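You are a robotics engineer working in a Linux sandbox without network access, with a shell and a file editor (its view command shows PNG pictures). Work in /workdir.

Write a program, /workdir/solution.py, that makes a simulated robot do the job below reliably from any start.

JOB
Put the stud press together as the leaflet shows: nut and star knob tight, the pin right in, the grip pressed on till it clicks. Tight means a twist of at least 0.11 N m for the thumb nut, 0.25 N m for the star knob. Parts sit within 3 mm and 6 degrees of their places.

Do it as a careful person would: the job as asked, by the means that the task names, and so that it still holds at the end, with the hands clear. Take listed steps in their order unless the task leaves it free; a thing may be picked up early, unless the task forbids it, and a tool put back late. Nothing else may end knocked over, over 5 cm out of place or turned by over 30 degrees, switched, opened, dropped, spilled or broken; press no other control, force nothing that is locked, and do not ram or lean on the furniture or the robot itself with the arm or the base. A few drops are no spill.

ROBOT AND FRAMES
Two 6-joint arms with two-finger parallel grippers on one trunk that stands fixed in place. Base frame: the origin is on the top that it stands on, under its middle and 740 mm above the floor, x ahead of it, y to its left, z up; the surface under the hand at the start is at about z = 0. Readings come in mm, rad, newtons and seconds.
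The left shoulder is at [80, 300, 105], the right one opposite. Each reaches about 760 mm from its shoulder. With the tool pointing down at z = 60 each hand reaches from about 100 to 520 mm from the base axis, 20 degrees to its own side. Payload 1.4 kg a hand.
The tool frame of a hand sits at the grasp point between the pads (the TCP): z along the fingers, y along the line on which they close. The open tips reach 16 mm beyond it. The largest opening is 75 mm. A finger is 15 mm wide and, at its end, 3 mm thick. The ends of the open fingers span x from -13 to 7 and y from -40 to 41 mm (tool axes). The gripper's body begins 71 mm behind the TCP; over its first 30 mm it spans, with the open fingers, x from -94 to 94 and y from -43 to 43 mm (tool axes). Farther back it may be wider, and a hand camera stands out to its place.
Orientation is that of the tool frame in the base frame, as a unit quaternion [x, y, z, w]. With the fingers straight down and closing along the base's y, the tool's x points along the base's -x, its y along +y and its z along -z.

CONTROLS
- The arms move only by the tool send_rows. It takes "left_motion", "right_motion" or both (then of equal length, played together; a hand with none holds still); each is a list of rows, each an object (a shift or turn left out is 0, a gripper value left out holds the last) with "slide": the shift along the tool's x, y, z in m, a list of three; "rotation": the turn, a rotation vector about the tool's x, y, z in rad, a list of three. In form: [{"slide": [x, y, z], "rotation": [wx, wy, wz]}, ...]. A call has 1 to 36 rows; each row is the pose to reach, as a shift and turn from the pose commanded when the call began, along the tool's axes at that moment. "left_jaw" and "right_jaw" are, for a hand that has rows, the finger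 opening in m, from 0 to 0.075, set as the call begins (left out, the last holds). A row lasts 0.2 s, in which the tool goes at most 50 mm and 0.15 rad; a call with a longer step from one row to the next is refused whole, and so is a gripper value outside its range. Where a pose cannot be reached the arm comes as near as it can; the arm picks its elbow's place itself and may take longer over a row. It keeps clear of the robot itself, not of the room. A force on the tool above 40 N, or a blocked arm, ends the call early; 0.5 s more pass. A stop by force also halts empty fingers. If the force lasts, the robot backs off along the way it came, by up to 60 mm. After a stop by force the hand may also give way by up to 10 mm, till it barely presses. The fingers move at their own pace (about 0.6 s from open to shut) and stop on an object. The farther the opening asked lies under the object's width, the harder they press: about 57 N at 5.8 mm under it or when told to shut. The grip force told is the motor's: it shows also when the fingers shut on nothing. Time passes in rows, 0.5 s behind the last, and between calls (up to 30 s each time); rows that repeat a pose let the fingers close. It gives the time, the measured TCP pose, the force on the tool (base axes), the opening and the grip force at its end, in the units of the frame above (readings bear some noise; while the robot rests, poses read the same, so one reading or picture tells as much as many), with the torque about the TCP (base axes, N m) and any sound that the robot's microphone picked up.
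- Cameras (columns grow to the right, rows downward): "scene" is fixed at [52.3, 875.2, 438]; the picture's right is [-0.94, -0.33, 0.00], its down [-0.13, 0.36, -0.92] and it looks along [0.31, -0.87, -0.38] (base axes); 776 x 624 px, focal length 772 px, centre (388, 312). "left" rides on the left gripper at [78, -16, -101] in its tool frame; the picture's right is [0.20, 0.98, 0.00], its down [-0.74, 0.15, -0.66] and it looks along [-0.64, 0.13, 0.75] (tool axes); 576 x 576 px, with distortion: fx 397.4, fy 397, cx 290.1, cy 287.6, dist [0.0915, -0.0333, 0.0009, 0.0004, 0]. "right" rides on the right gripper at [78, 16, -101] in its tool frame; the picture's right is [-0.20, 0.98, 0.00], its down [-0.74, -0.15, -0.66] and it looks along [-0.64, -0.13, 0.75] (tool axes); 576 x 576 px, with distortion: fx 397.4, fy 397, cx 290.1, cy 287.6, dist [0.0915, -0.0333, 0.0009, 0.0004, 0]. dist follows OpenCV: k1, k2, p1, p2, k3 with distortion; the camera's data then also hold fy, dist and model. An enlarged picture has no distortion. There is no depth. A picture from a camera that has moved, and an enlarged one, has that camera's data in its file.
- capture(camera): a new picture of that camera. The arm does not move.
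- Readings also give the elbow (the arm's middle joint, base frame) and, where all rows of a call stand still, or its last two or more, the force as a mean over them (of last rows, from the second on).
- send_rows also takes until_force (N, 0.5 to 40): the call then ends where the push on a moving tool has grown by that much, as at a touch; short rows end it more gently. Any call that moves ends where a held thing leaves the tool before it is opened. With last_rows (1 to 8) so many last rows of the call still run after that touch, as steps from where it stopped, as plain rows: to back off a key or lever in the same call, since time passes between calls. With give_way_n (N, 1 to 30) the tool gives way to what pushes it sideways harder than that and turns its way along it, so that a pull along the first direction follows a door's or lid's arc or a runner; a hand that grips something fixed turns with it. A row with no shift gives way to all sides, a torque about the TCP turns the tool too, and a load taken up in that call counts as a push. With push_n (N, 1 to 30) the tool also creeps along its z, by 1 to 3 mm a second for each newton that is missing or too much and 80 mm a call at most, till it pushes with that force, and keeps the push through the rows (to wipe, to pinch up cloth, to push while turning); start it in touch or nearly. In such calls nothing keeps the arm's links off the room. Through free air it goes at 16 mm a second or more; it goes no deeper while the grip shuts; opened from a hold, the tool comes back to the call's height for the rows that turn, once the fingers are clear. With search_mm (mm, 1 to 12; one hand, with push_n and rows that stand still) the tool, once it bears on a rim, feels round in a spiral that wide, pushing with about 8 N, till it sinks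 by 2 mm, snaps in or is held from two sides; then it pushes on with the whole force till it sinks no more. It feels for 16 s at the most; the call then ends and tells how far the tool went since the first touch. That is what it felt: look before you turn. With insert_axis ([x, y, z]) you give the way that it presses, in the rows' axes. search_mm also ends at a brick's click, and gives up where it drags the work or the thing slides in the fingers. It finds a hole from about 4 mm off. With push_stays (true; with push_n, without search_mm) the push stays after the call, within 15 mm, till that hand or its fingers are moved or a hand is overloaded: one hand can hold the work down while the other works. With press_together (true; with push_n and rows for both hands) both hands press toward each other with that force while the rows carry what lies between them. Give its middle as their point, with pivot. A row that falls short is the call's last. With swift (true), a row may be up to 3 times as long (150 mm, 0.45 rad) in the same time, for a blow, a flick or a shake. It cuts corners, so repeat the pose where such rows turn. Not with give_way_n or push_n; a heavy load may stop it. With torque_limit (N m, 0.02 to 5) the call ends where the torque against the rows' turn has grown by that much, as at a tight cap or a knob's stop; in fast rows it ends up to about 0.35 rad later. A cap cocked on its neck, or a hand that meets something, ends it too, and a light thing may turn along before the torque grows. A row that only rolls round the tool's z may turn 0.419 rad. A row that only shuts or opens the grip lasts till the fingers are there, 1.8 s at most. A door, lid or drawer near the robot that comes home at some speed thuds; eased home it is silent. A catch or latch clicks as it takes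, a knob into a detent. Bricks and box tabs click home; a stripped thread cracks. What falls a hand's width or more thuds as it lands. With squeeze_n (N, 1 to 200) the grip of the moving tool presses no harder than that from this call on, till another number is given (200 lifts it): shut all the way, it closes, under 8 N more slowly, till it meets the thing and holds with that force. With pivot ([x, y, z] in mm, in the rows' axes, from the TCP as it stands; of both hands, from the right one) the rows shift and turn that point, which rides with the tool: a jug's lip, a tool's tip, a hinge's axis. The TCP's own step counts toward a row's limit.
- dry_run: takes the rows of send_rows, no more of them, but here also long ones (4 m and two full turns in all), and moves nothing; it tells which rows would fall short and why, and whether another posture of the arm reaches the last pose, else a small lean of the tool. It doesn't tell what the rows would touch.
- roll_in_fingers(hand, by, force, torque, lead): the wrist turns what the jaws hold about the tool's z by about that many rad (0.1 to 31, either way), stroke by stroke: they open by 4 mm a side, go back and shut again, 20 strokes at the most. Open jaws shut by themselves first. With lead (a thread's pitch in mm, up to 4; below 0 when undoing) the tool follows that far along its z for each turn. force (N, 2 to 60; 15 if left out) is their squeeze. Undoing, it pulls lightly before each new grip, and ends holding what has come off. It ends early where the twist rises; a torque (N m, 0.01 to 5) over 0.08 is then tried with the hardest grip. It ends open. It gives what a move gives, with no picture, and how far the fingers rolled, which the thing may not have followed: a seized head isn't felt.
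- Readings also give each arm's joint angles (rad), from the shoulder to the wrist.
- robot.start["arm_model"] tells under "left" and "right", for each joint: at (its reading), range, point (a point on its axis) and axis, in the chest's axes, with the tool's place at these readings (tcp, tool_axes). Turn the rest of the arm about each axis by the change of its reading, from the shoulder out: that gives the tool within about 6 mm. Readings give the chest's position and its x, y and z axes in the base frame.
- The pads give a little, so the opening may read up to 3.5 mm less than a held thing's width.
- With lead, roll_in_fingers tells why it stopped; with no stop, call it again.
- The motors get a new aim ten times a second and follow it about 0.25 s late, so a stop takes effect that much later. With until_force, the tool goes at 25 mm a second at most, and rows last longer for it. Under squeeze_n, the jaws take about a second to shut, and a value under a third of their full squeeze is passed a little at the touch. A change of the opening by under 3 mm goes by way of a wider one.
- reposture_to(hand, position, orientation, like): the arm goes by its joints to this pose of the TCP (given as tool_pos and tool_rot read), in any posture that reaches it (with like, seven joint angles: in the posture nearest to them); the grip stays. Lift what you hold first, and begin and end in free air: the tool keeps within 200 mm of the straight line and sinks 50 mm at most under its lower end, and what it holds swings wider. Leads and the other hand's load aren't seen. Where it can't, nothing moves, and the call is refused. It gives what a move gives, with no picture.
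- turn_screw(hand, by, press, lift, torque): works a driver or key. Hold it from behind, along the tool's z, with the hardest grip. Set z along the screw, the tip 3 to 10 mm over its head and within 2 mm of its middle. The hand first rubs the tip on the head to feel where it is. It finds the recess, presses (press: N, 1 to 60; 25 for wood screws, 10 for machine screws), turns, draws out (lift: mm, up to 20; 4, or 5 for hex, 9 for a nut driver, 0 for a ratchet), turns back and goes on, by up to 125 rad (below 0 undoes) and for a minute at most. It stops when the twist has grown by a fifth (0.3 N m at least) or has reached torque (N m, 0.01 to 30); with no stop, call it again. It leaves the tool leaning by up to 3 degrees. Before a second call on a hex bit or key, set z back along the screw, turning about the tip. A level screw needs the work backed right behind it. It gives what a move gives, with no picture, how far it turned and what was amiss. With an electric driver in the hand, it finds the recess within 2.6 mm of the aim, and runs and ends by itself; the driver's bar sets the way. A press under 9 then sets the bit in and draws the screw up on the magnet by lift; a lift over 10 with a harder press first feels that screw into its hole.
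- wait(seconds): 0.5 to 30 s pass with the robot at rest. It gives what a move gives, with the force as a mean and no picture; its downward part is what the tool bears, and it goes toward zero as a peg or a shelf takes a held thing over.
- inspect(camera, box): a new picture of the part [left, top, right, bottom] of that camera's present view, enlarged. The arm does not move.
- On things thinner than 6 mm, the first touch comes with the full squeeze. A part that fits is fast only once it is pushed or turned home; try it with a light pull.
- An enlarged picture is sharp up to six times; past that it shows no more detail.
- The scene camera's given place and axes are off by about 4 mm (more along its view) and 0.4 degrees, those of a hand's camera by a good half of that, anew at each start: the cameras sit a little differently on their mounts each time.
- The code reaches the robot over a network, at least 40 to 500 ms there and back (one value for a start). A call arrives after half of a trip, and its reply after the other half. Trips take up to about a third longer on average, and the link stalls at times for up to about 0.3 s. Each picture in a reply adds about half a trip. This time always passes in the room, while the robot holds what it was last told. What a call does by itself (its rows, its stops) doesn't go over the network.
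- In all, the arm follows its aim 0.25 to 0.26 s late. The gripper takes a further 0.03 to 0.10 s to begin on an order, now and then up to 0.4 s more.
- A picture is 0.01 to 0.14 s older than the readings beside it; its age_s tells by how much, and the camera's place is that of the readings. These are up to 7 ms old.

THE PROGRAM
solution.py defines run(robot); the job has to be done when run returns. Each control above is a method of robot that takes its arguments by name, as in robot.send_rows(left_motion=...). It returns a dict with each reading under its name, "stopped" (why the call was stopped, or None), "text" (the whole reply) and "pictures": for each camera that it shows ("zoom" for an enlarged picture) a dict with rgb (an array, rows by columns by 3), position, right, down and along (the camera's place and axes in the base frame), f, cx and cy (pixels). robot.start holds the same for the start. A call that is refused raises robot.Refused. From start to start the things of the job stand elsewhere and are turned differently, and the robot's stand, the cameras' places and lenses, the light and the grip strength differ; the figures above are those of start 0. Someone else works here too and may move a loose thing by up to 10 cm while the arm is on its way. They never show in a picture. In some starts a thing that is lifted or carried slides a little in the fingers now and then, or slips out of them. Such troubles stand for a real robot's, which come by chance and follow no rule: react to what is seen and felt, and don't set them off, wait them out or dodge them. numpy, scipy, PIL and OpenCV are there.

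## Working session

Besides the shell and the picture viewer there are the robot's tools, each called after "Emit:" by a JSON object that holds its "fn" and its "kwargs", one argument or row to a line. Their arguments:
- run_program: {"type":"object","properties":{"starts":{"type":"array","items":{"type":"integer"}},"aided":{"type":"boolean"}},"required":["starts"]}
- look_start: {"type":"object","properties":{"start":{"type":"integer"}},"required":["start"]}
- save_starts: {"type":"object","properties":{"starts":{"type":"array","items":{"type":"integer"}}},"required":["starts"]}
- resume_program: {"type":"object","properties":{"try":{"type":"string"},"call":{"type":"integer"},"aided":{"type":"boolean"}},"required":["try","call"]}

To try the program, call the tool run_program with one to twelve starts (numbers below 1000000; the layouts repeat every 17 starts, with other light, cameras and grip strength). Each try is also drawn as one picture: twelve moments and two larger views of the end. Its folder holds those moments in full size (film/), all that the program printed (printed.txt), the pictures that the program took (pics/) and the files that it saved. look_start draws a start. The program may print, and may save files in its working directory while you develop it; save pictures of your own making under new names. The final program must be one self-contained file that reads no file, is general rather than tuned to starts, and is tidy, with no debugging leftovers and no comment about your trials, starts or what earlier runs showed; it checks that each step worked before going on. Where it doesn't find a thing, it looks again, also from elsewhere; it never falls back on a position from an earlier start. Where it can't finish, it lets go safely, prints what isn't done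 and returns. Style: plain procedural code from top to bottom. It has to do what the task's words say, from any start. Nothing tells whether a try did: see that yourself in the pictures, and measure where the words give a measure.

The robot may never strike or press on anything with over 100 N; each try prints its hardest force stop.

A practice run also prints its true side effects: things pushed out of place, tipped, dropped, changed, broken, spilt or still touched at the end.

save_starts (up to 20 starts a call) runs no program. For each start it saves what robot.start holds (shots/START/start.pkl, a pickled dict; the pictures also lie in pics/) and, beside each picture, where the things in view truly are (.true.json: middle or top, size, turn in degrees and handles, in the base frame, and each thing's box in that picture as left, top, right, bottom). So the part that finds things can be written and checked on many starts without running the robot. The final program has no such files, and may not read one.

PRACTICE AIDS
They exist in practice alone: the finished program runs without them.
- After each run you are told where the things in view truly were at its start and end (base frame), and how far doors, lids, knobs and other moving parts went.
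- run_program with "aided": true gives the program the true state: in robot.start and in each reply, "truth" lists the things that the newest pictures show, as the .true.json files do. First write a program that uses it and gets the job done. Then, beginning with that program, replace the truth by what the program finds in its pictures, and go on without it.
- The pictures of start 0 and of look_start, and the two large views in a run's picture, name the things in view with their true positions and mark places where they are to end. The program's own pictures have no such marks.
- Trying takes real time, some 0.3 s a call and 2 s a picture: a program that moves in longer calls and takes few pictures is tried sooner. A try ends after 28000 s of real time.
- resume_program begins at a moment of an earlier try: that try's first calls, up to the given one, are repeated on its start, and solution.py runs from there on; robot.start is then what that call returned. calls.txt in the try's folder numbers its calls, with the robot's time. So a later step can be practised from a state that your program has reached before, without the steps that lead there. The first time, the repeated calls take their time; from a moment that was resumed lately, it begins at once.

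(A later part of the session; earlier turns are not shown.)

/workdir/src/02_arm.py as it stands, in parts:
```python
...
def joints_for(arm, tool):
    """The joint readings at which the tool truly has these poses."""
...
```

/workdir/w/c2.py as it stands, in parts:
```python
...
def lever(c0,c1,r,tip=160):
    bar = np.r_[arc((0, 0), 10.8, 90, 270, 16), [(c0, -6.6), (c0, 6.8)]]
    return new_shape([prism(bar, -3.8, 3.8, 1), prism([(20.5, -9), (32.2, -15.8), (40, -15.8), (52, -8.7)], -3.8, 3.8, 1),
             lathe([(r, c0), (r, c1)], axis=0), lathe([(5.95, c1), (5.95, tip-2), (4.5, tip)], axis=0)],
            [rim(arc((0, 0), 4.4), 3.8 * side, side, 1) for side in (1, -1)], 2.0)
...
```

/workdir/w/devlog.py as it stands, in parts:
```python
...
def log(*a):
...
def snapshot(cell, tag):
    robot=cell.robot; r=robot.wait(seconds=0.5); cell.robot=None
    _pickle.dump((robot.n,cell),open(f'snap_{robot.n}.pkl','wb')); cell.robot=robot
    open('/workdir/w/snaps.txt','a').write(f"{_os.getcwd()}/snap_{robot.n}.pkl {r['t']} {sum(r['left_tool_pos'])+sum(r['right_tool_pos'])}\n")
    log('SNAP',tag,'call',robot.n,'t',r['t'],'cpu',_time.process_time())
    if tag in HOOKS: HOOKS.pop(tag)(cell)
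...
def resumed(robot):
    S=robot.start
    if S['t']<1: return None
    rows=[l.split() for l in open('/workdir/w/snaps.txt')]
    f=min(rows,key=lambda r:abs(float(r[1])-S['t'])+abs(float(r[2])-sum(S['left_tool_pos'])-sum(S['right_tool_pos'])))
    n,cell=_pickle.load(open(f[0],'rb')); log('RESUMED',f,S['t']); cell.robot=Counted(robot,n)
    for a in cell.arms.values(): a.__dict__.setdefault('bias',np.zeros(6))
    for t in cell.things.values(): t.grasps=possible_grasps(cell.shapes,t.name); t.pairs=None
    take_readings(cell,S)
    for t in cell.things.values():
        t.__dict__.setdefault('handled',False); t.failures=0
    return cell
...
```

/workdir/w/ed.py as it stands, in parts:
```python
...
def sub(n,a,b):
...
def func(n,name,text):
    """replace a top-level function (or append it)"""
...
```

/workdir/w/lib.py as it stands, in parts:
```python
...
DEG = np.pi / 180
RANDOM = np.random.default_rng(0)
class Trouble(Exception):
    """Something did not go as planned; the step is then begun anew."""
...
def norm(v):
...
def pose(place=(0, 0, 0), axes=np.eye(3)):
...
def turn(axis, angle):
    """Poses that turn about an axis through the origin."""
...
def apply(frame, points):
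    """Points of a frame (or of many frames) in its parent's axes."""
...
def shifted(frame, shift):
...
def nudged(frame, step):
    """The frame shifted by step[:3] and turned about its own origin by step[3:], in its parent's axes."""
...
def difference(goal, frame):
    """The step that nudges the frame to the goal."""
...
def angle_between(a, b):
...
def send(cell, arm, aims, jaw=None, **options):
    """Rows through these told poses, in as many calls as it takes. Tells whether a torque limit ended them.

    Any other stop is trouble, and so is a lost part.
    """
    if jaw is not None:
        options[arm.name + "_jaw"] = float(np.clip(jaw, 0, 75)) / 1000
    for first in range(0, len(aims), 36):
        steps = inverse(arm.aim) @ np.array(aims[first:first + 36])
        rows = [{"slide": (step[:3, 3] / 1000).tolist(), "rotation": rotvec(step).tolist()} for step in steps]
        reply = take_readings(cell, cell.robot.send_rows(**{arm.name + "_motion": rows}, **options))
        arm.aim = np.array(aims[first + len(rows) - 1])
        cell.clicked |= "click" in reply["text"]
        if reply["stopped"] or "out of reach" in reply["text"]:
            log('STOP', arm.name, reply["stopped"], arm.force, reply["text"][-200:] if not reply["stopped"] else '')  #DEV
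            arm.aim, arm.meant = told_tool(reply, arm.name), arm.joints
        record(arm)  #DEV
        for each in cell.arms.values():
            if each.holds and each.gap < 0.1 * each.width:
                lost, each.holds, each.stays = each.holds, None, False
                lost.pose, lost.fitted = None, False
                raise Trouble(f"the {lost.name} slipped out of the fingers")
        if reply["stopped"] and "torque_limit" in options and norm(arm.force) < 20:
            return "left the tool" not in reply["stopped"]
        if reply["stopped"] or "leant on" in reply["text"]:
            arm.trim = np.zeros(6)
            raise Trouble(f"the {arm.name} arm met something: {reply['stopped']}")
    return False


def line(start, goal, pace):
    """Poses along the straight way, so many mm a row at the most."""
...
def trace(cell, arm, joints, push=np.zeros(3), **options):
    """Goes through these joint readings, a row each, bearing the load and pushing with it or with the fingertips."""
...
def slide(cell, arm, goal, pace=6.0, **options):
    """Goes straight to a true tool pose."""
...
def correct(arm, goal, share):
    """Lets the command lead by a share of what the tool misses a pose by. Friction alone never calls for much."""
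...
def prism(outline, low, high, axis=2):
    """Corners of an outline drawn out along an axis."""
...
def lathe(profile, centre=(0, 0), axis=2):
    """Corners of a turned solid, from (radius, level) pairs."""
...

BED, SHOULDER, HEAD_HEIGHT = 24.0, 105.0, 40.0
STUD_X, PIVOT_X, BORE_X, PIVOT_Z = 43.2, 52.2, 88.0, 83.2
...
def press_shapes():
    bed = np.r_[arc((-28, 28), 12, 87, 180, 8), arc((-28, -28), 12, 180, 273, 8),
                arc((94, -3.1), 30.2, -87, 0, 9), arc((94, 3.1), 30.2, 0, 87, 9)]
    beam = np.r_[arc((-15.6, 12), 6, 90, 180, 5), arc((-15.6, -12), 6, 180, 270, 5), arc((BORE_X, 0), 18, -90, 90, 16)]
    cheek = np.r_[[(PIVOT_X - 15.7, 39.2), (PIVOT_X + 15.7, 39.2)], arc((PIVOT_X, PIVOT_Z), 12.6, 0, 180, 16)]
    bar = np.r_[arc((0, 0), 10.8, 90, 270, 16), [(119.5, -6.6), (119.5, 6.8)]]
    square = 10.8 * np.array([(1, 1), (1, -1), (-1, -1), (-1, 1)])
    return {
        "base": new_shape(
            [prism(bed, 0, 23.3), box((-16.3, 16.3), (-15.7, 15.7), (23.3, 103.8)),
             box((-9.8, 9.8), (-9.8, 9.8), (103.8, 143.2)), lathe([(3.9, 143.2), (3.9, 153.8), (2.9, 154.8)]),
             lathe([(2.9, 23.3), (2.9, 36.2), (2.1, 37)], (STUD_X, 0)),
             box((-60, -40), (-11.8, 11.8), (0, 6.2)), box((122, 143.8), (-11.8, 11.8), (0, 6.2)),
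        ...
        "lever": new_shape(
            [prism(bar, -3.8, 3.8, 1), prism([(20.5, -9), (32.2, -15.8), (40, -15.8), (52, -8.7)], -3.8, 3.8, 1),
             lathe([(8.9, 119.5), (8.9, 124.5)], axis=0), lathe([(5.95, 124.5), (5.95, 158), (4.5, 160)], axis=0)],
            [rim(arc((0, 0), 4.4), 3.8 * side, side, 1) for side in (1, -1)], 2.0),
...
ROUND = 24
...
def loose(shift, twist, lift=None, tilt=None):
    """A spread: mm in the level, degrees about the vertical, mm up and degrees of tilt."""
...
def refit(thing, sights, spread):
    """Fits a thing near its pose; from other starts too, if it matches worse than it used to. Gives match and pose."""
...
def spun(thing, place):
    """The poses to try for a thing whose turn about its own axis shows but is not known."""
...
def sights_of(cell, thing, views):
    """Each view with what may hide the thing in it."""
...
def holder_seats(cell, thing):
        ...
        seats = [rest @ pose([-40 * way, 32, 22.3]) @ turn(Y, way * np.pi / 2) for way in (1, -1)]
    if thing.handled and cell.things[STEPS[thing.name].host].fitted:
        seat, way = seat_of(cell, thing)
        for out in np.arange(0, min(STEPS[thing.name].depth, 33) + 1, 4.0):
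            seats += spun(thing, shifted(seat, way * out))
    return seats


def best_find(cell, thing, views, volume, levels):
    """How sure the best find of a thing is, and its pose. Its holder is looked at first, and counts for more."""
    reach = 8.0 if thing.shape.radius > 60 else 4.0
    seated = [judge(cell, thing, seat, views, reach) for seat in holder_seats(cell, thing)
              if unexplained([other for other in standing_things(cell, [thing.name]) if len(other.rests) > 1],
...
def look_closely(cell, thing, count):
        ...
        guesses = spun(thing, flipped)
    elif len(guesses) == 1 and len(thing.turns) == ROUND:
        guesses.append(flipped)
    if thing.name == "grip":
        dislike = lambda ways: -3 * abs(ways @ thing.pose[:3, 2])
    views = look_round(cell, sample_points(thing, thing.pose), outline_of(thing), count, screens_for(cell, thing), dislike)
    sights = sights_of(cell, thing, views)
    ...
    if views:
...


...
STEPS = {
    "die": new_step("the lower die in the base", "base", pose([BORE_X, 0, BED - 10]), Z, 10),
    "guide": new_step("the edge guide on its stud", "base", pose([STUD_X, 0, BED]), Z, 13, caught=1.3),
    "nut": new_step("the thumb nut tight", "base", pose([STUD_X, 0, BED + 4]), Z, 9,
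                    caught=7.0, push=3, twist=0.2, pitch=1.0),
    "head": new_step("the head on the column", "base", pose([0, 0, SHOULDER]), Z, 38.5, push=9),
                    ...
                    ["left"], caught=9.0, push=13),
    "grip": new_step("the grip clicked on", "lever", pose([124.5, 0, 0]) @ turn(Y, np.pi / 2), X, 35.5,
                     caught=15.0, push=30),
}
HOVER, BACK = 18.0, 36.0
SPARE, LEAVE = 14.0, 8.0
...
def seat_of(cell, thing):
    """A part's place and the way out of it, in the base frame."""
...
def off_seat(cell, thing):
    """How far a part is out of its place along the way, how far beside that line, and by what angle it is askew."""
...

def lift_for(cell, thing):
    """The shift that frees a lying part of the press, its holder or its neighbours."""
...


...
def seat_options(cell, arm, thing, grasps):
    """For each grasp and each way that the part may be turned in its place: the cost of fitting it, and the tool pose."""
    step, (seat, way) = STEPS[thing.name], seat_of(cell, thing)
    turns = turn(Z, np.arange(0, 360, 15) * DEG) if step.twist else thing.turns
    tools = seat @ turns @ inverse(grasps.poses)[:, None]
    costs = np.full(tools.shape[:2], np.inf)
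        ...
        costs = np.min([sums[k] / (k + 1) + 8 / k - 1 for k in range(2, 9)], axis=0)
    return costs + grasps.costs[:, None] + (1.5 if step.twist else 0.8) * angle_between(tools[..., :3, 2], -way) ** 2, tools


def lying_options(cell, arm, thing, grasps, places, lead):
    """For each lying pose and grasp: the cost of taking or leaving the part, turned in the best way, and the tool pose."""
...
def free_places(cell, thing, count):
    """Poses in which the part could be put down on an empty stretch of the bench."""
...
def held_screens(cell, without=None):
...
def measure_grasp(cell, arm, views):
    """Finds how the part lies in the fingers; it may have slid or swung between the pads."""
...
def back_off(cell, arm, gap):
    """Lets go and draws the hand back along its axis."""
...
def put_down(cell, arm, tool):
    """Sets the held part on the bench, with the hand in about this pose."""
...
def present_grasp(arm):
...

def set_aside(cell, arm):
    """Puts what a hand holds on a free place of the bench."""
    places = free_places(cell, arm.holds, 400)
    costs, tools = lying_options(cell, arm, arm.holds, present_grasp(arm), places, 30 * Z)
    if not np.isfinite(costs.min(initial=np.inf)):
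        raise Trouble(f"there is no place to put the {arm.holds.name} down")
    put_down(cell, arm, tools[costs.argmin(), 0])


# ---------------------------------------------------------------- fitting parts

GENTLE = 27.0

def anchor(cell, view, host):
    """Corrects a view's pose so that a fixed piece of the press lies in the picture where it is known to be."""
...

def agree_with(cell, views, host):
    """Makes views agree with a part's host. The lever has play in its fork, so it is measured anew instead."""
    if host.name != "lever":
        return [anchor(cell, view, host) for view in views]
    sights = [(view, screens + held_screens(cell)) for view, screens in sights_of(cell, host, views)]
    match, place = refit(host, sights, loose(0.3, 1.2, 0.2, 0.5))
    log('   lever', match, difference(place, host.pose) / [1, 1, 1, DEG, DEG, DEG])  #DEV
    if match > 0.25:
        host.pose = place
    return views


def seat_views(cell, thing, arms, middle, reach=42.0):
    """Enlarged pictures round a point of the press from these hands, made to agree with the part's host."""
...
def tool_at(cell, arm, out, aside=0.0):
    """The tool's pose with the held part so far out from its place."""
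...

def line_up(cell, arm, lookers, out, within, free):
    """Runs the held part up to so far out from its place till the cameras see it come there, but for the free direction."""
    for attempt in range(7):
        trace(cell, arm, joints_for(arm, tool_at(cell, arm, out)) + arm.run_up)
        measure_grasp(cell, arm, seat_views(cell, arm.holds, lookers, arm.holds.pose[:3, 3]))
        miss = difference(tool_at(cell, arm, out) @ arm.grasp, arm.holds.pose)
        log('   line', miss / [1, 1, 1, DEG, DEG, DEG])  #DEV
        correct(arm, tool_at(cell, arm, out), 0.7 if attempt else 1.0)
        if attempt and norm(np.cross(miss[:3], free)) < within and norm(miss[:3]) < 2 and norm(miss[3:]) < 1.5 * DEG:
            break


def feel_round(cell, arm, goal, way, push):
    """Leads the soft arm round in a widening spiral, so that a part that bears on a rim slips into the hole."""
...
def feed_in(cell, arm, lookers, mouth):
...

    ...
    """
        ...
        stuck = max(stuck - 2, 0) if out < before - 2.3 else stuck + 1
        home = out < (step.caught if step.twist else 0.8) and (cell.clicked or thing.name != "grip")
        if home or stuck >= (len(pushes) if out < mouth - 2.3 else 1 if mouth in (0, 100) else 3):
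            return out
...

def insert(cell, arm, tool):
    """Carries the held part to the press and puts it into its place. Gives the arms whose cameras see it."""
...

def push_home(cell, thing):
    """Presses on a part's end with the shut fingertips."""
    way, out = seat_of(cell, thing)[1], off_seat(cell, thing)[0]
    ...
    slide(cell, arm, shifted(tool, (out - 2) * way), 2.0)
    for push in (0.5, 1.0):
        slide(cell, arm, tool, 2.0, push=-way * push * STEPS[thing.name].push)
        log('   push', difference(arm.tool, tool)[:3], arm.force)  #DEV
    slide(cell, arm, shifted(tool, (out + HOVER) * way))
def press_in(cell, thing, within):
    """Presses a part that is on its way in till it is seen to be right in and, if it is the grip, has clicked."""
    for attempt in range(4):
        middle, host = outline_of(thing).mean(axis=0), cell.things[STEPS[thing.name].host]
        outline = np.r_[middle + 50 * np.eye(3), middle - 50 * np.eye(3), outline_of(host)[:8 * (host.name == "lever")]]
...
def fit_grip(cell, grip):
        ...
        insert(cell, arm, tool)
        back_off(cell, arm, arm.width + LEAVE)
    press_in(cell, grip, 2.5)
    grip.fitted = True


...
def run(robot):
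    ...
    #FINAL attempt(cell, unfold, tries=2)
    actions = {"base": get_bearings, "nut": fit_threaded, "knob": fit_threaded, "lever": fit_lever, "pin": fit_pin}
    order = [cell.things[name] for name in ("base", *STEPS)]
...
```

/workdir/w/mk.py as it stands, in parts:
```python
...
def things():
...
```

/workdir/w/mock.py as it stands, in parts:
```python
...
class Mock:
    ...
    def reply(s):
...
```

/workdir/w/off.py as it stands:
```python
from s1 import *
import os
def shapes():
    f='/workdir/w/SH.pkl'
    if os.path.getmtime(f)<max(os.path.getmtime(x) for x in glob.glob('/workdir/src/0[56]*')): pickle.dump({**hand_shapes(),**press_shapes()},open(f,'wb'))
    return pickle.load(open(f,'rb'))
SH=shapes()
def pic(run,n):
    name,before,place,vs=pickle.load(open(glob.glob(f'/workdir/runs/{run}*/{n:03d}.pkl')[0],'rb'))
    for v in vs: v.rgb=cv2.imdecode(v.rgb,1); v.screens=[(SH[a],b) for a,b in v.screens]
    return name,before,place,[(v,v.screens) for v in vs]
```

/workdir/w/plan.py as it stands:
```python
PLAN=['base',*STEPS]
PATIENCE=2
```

```bash
cd /workdir/w && grep -n SOUND ../runs/01[234]*/log.txt; cat > /tmp/e.py <<'E'
import sys; sys.path.insert(0,'/workdir/w')
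from ed import *
sub(6,"[(119.5, -6.6), (119.5, 6.8)]","[(112.3, -6.8), (112.3, 7.0)]")
sub(6,"prism([(20.5, -9), (32.2, -15.8), (40, -15.8), (52, -8.7)], -3.8, 3.8, 1)","prism([(21.5, -9), (32, -15.6), (39.8, -15.6), (51.6, -8.7)], -3.8, 3.8, 1)")
sub(6,"lathe([(8.9, 119.5), (8.9, 124.5)], axis=0), lathe([(5.95, 124.5), (5.95, 158), (4.5, 160)], axis=0)","lathe([(8.9, 112.3), (8.9, COLLAR)], axis=0), lathe([(5.95, COLLAR), (5.95, 158), (4.5, 160)], axis=0)")
sub(6,"BED, SHOULDER, HEAD_HEIGHT = 24.0, 105.0, 40.0","BED, SHOULDER, HEAD_HEIGHT, COLLAR = 24.0, 105.0, 40.0, 118.3")
sub(11,'''pose([124.5, 0, 0]) @ turn(Y, np.pi / 2), X, 35.5,
                     caught=15.0, push=30)''','''pose([COLLAR, 0, 0]) @ turn(Y, np.pi / 2), X, 41.7,
                     caught=18.0, push=30)''')
sub(3,'cell.clicked |= "click" in reply["text"]','cell.clicked |= any(line.startswith("heard") and ("snap" in line or "click" in line) for line in reply["text"].splitlines())')
sub(11,'''    return costs + grasps.costs[:, None] + (1.5''','''    costs += np.interp(angle_between((tools @ arm.mount)[..., :3, 3] - apply(seat, thing.shape.middle), way), [0.2, 0.45], [3, 0])
    return costs + grasps.costs[:, None] + (1.5''')
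sub(11,'''    """For each grasp and each way that the part may be turned in its place: the cost of fitting it, and the tool pose."""''','''    """For each grasp and each way that the part may be turned in its place: the cost of fitting it, and the tool pose.

    The fingers had best point along the way in, and the camera should look past the part.
    """''')
func(11,'lift_for','''
def on_press(cell, thing):
    """Whether a part is in its place or on its way into it."""
    if not thing.handled or not cell.things[STEPS[thing.name].host].fitted:
        return False
    out, beside, askew = off_seat(cell, thing)
    return -20 < out < STEPS[thing.name].depth + 5 and beside < 10 and askew < 0.5


def lift_for(cell, thing):
    """The shift that frees a lying part of the press, its holder or its neighbours."""
    if on_press(cell, thing):
        return seat_of(cell, thing)[1] * (STEPS[thing.name].depth + HOVER - off_seat(cell, thing)[0])
    low, block = apply(thing.pose, thing.shape.corners)[:, 2].min(), cell.things["block"].pose
    by_block = block is not None and norm((block - thing.pose)[:2, 3]) < 90
    return Z * (max(52 - low, 25) if by_block else 30)
''')
sub(9,'''    if thing.handled and cell.things[STEPS[thing.name].host].fitted:
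        seat, way = seat_of(cell, thing)
        for out in np.arange(0, min(STEPS[thing.name].depth, 33) + 1, 4.0):
            seats += spun(thing, shifted(seat, way * out))
    return seats
''','''    if thing.handled and cell.things[STEPS[thing.name].host].fitted:
        seats += press_seats(cell, thing)
    return seats


def press_seats(cell, thing):
    """The poses that a part has in its place and on its way into it."""
    seat, way = seat_of(cell, thing)
    return [place for out in np.arange(0, min(STEPS[thing.name].depth, 36) + 1, 4.0)
            for place in spun(thing, shifted(seat, way * out))]
''')
sub(10,'''    elif len(guesses) == 1 and len(thing.turns) == ROUND:
        guesses.append(flipped)
    if thing.name == "grip":
        dislike = lambda ways: -3 * abs(ways @ thing.pose[:3, 2])
''','''    elif on_press(cell, thing):
        guesses += press_seats(cell, thing)
    elif len(guesses) == 1 and len(thing.turns) == ROUND:
        guesses.append(flipped)
        dislike = (lambda ways: -3 * abs(ways @ thing.pose[:3, 2])) if thing.name == "grip" else None
''')
func(13,'agree_with','''
def agree_with(cell, views, host):
    """Makes views agree with a part's host. The lever has play in its fork, so its heading is measured anew first."""
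    if host.name == "lever":
        sights = [(view, screens + held_screens(cell)) for view, screens in sights_of(cell, host, views)]
        match, place = refit(host, sights, loose(0, 1.5, 0, 0))
        log('   lever', match, difference(place, host.pose) / [1, 1, 1, DEG, DEG, DEG])  #DEV
        if match > 0.25:
            host.pose = place
    return [anchor(cell, view, host) for view in views]
''')
func(13,'line_up','''
def line_up(cell, arm, lookers, out, within, free):
    """Runs the held part up to so far out from its place till the cameras see it come there, but for the free direction."""
    for attempt in range(7):
        goal = tool_at(cell, arm, out)
        trace(cell, arm, joints_for(arm, goal) + arm.run_up)
        measure_grasp(cell, arm, seat_views(cell, arm.holds, lookers, arm.holds.pose[:3, 3]))
        miss = difference(tool_at(cell, arm, out) @ arm.grasp, arm.holds.pose)
        log('   line', miss / [1, 1, 1, DEG, DEG, DEG])  #DEV
        correct(arm, goal, 0.6 if attempt else 1.0)
        if attempt and norm(np.cross(miss[:3], free)) < within and norm(miss[:3]) < 2 and norm(miss[3:]) < 1.5 * DEG:
            break
''')
sub(13,'''        home = out < (step.caught if step.twist else 0.8) and (cell.clicked or thing.name != "grip")
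''','''        home = cell.clicked if thing.name == "grip" else out < (step.caught if step.twist else 0.8)
''')
sub(14,'''"lever": fit_lever, "pin": fit_pin}''','''"lever": fit_lever, "pin": fit_pin,
               "grip": fit_grip}''')
sub(13,'''def push_home(cell, thing):''','''def push_home(cell, thing, push):''')
sub(13,'''    for push in (0.5, 1.0):
        slide(cell, arm, tool, 2.0, push=-way * push * STEPS[thing.name].push)
''','''    for share in (0.5, 1.0):
        slide(cell, arm, tool, 2.0, push=-way * share * push)
''')
sub(13,'''    for attempt in range(4):
        middle, host =''','''    for attempt in range(5):
        middle, host =''')
sub(13,'''        push_home(cell, thing)
''','''        push_home(cell, thing, STEPS[thing.name].push * min(attempt + 1, 3) / 3)
''')
sub(13,'''        back_off(cell, arm, arm.width + LEAVE)
    press_in(cell, grip, 2.5)''','''        back_off(cell, arm, arm.width + LEAVE)
        if cell.clicked:
            grip.pose = seat_of(cell, grip)[0]
    press_in(cell, grip, 2.5)''')
func(12,'set_aside','''
def set_aside(cell, arm):
    """Puts what a hand holds on a free place of the bench, on an edge if it cannot be laid flat."""
    for tilt in (0.0, 0.2, 0.6):
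        places = free_places(cell, arm.holds, 400)
        places = nudged(places, RANDOM.normal(size=(len(places), 6)) * [0, 0, 0, tilt, tilt, 0])
        places[:, 2, 3] -= apply(places, arm.holds.shape.corners)[..., 2].min(axis=1)
        costs, tools = lying_options(cell, arm, arm.holds, present_grasp(arm), places, 30 * Z)
        if np.isfinite(costs.min(initial=np.inf)):
            return put_down(cell, arm, tools[costs.argmin(), 0])
    raise Trouble(f"there is no place to put the {arm.holds.name} down")
''')
E
python3 /tmp/e.py && sed -i "s/t.grasps=possible_grasps(cell.shapes,t.name); t.pairs=None/t.grasps=possible_grasps(cell.shapes,t.name); t.pairs=None; t.shape=cell.shapes[t.name]/; s/^    for a in cell.arms.values(): a.__dict__.setdefault('bias',np.zeros(6))/    cell.shapes.update(press_shapes())/" devlog.py && grep -n "press_shapes\|t.shape=" devlog.py; cat mock.py p2.py mk.py; cd .. && python3 build.py dev w/plan.py
```

```text
../runs/014_start0/log.txt:367:[1213] SOUND 1058 heard: snap
../runs/014_start0/log.txt:398:[1297] SOUND 1092 heard: pop
../runs/014_start0/log.txt:401:[1298] SOUND 1093 heard: snap
../runs/014_start0/log.txt:408:[1323] SOUND 1105 heard: pop
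63:    cell.shapes.update(press_shapes())
64:    for t in cell.things.values(): t.grasps=possible_grasps(cell.shapes,t.name); t.pairs=None; t.shape=cell.shapes[t.name]
"""python mock.py layout [slip probability] [seed]: the control flow with a perfect robot and no real vision"""
import os; os.environ['OPENBLAS_NUM_THREADS']='1'
from mk import *
import lib, inspect as I
R=np.random.default_rng(int(sys.argv[3]) if len(sys.argv)>3 else 0); P=float(sys.argv[2]) if len(sys.argv)>2 else 0
class Mock:
    Refused=RuntimeError
    def __init__(s,cell,start): s.cell=cell; s.start=start; s.gap={h:4. for h in HANDS}; s.n=0; s.t=0; s.pics=0
    def reply(s):
        r={'stopped':None,'text':'','t':s.t,'pictures':{}}
        for h,a in s.cell.arms.items():
            T=told_pose(a,a.meant); r.update({h+'_tool_pos':T[:3,3],h+'_tool_rot':Rotation.from_matrix(T[:3,:3]).as_quat(),h+'_ft_force':[0,0,0],h+'_torque':[0,0,0],h+'_finger_gap':s.gap[h],h+'_grip_force':0})
        return r
    def wait(s,seconds): return s.reply()
    def send_rows(s,**k):
        s.n+=1; h='left' if 'left_motion' in k else 'right'; rows=k[h+'_motion']; s.t+=.2*len(rows)+.8
        assert 1<=len(rows)<=36
        T=np.r_[[np.eye(4)],pose(1000*np.array([r['slide'] for r in rows]),rot(np.array([r['rotation'] for r in rows])))]; d=inverse(T[:-1])@T[1:]
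        assert norm(d[:,:3,3]).max()<50 and norm(rotvec(d)).max()<.15,(norm(d[:,:3,3]),norm(rotvec(d)))
        fr={}; f=sys._getframe()
        while f: fr.setdefault(f.f_code.co_name,f.f_locals); f=f.f_back
        if h+'_jaw' in k:
            s.gap[h]=k[h+'_jaw']*1000
            if s.gap[h]==0: s.gap[h]=(fr['take_hold']['width'] if 'take_hold' in fr else s.cell.arms[h].width)-1
        a=s.cell.arms[h]
        if a.holds and R.random()<P: s.gap[h]=0.; print('MOCK slip in',[n for n in fr][1:7])
        r=s.reply()
        if 'screw_on' in fr and fr['screw_on'].get('out',9)<0: r[h+'_torque']=[0,0,.6]
        if a.holds and a.holds.name=='grip' and off_seat(s.cell,a.holds)[0]<.5: r['text']='a click'
        return r
    def pic(s,h):
        s.pics+=1; s.t+=.5; a=s.cell.arms[h]; C=told_pose(a,a.meant)@a.mount
        return dict(s.start['pictures'][h],position=C[:3,3],right=C[:3,0],down=C[:3,1],along=C[:3,2])
    def capture(s,camera): return {'pictures':{camera:s.pic(camera)}}
    def inspect(s,camera,box): assert min(box)>=0 and max(box)<=576; return {'pictures':{'zoom':s.pic(camera)}}
def fake_search(cell,views,*a):
    for t in cell.things.values():
        if t.pose is None: t.pose=np.eye(4); t.pose=free_places(cell,t,30)[0]; t.checked=False
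for s in map(int,sys.argv[1].split(',')):
    cell=getcell(s); cell.things['base'].fitted=cell.things['base'].checked=True
    t=cell.things['spring']
    if t.pose[2,2]<0: t.pose=t.pose@pose([0,0,26])@turn(X,np.pi)
    cell.robot=m=Mock(cell,pickle.load(open(f'/workdir/shots/{s}/start.pkl','rb')))
    def quiet(*a):
        if a[0].strip() in os.environ.get('SHOW','TROUBLE').split(','): log(*a)
    lib.__dict__.update(PLAN=['base',*STEPS],resumed=lambda r:cell,snapshot=lambda *a:None,log=quiet,search=fake_search,
        fit_shape=lambda shape,place,*a:place if len(a)<4 else a[3],edge_match=lambda *a:(.8,100))
    take_readings(cell,m.reply()); t0=time.time(); lib.run(m)
    print('LAYOUT',s,'unfitted',[n for n in STEPS if not cell.things[n].fitted],'calls',m.n,'pics',m.pics,'t',int(m.t),'cpu',int(time.time()-t0),flush=True)
import os; os.environ['OPENBLAS_NUM_THREADS']='1'
from mk import *
import lib
def sim_fetch(cell,t):
    plan=make_plan(cell,t,0); out=[]; t0=time.time()
    for moves in range(9):
        arm=holder_of(cell,t)
        for count in (24,90,None):
            cost,move,args=best_carry(cell,arm,plan,.7*moves) if arm else best_pick(cell,t,plan)
            if count is None or cost<(np.inf if len(plan.places)>24 else 16 if len(plan.places) else 11 if plan.passing else 7): break
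            plan=make_plan(cell,t,count)
        a=args[0]; out.append(f'{a.name[0]}:{move and move.__name__} {cost:.1f}')
        if not np.isfinite(cost): break
        if move is None:
            out.append(f'w{a.width:.0f} z{args[1][:3,2].round(1)} x{args[1][:3,0].round(1)} at{apply(inverse(a.grasp),8*Z).round()}')
            st=STEPS[t.name]; t.spin=inverse(cell.things[st.host].pose@st.seat)@args[1]@a.grasp
            if st.twist: out.append(np.array(stroke_ends(cell,a,t))/DEG)
            break
        if move is pick_up: a.holds,a.grasp,a.width=t,inverse(args[2])@t.pose,args[3]; a.gap=a.width
        if move is put_down: t.pose=args[1]@a.grasp; a.holds=None
        if move is hand_over: b=cell.arms[OTHER[a.name]]; a.holds=None; b.holds,b.grasp,b.width=t,args[2],args[3]; b.gap=b.width
    print(' ',t.name,*out,len(plan.places),f'{time.time()-t0:.0f}s'); return args
for s in map(int,sys.argv[2:]):
    cell=getcell(s); print('layout',s,cell.things['base'].pose[:2,3]); left,right=cell.arms.values()
    for n in STEPS:
        t=cell.things[n]
        if n=='spring' and t.pose[2,2]<0: t.pose=t.pose@pose([0,0,26])@turn(X,np.pi)
        if n in sys.argv[1] or sys.argv[1]=='all':
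            if n=='lever': reserve_room(cell)
            args=sim_fetch(cell,t)
            if n=='lever' and right.holds: right.reserved=[joints_for(right,args[1])]
        t.pose=seat_of(cell,t)[0]
        if n!='lever':
            for a in cell.arms.values(): a.holds=None; a.stays=False; a.reserved=[]
"""rebuild cell{s}.pkl from the latest survey of a start with the present code"""
from off import *
import copy
def things():
    f='/workdir/w/TH.pkl'
    if not os.path.exists(f) or os.path.getmtime(f)<max(os.path.getmtime(x) for x in glob.glob('/workdir/src/0[56]*')): pickle.dump((SH,{n:new_thing(SH,n) for n in THINGS}),open(f,'wb'))
    return pickle.load(open(f,'rb'))
def fresh(cell):
    sh,th=things(); cell.shapes=sh
    for n,t in th.items():
        o=getattr(cell,'things',{}).get(n)
        if o is not None: t.pose,t.fitted,t.checked=o.pose,getattr(o,'fitted',False),getattr(o,'checked',False)
    cell.things=th
    for k,v in dict(clutter=np.zeros((1,3)),walls=np.array([(0,-1,0,-500.)]),clicked=False).items():
        if not hasattr(cell,k): setattr(cell,k,v)
    for a in cell.arms.values():
        for k,v in dict(bias=np.zeros(6),meant=a.joints,trim=np.zeros(6),run_up=None,holds=None,grasp=None,width=0.,stays=False,booked=[],reserved=[],came=[PARK]).items():
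            if not hasattr(a,k): setattr(a,k,v)
        if a.holds: a.holds=th[a.holds.name]
    return cell
def surveyed(s):
    cell,views,_,_=load(s); fresh(cell)
    for t in cell.things.values(): t.pose=None
    if '006_' in sorted(glob.glob(f'/workdir/runs/*_start{s}/survey.pkl'))[-1]: calibrate(cell,views)
    for v in views:
        arm=cell.arms[v.camera]; v.screens=hand_pieces(cell,arm,true_chain(arm,v.joints)[0],v.gap)[:3]; v.colours=None; v.shades=None
    for a in cell.arms.values(): a.joints=a.motors=a.meant=PARK.copy(); a.tool=true_chain(a,PARK)[0]
    return cell,views
def getcell(s): return fresh(pickle.load(open(f'/workdir/w/cell{s}.pkl','rb')))
if __name__=='__main__':
    for s in map(int,sys.argv[1:]):
        cell,views=surveyed(s); search(cell,views)
        print('LAYOUT',s,'missing',[n for n,t in cell.things.items() if t.pose is None],cell.walls[:,3],len(cell.clutter))
        pickle.dump(cell,open(f'cell{s}.pkl','wb'))
```

```bash
cd /workdir/w && sed -i "s/r\['text'\]='a click'/r['text']='heard: snap'/" mock.py && python3 -c "
from mk import *
things()" && (nohup python3 p2.py all 0 2 3 4 6 7 8 10 12 13 > o1.txt 2>&1 &) ; echo started
```

```text
started
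```

Emit:
{"fn": "resume_program", "kwargs": {
  "try": "014_start0",
  "call": 905
}}

```text
start 0: the program ran to its end; ended at 2677 s after 91 calls; force stops 0; side effects: none; picture: runs/015_start0/film.png
truly, at the start (base frame, mm): lower die middle [425.0, 359.0, 37.0], turned -81.0 degrees; edge guide middle [337.0, 425.0, 10.0], turned -94.0 degrees; press head middle [447.0, -68.0, 48.0], turned -49.0 degrees; return spring middle [338.0, 317.0, 13.0], turned -55.0 degrees; press ram middle [432.0, 314.0, 58.0], turned -81.0 degrees; press lever middle [257.0, -181.0, 16.0], turned 9.0 degrees; pivot pin middle [469.0, 104.0, 22.0], turned -27.0 degrees; thumb nut middle [336.0, 230.0, 12.0], turned 84.0 degrees; star knob middle [219.0, 165.0, 13.0], turned 68.0 degrees; lever grip middle [312.0, -162.0, 23.0], turned 9.0 degrees; parts block middle [432.0, 314.0, 18.0], turned -81.0 degrees; lever rest middle [283.0, -167.0, 9.0], turned -81.0 degrees; press leaflet middle [630.0, 71.0, 133.0], turned -91.0 degrees
truly, at the end (base frame, mm): lower die middle [350.0, 52.0, 25.0], turned 155.0 degrees; edge guide middle [350.0, 94.0, 34.0], turned -92.0 degrees; press head middle [350.0, 98.0, 153.0], turned -90.0 degrees; return spring middle [350.0, 53.0, 158.0], turned 60.0 degrees; press ram middle [350.0, 53.0, 125.0], turned -33.0 degrees; press lever middle [349.0, 15.0, 198.0], turned -90.0 degrees; pivot pin middle [345.0, 89.0, 190.0], turned -90.0 degrees; thumb nut middle [350.0, 97.0, 40.0], turned -56.0 degrees; star knob middle [349.0, 141.0, 157.0], turned 129.0 degrees; lever grip middle [348.0, -68.0, 211.0], turned 1.0 degrees; lever rest middle [283.0, -167.0, 9.0], turned -81.0 degrees; parts block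 middle [432.0, 313.0, 18.0], turned -81.0 degrees; type stick middle [280.0, 625.0, 9.0], turned -90.0 degrees
The press is put together.
```

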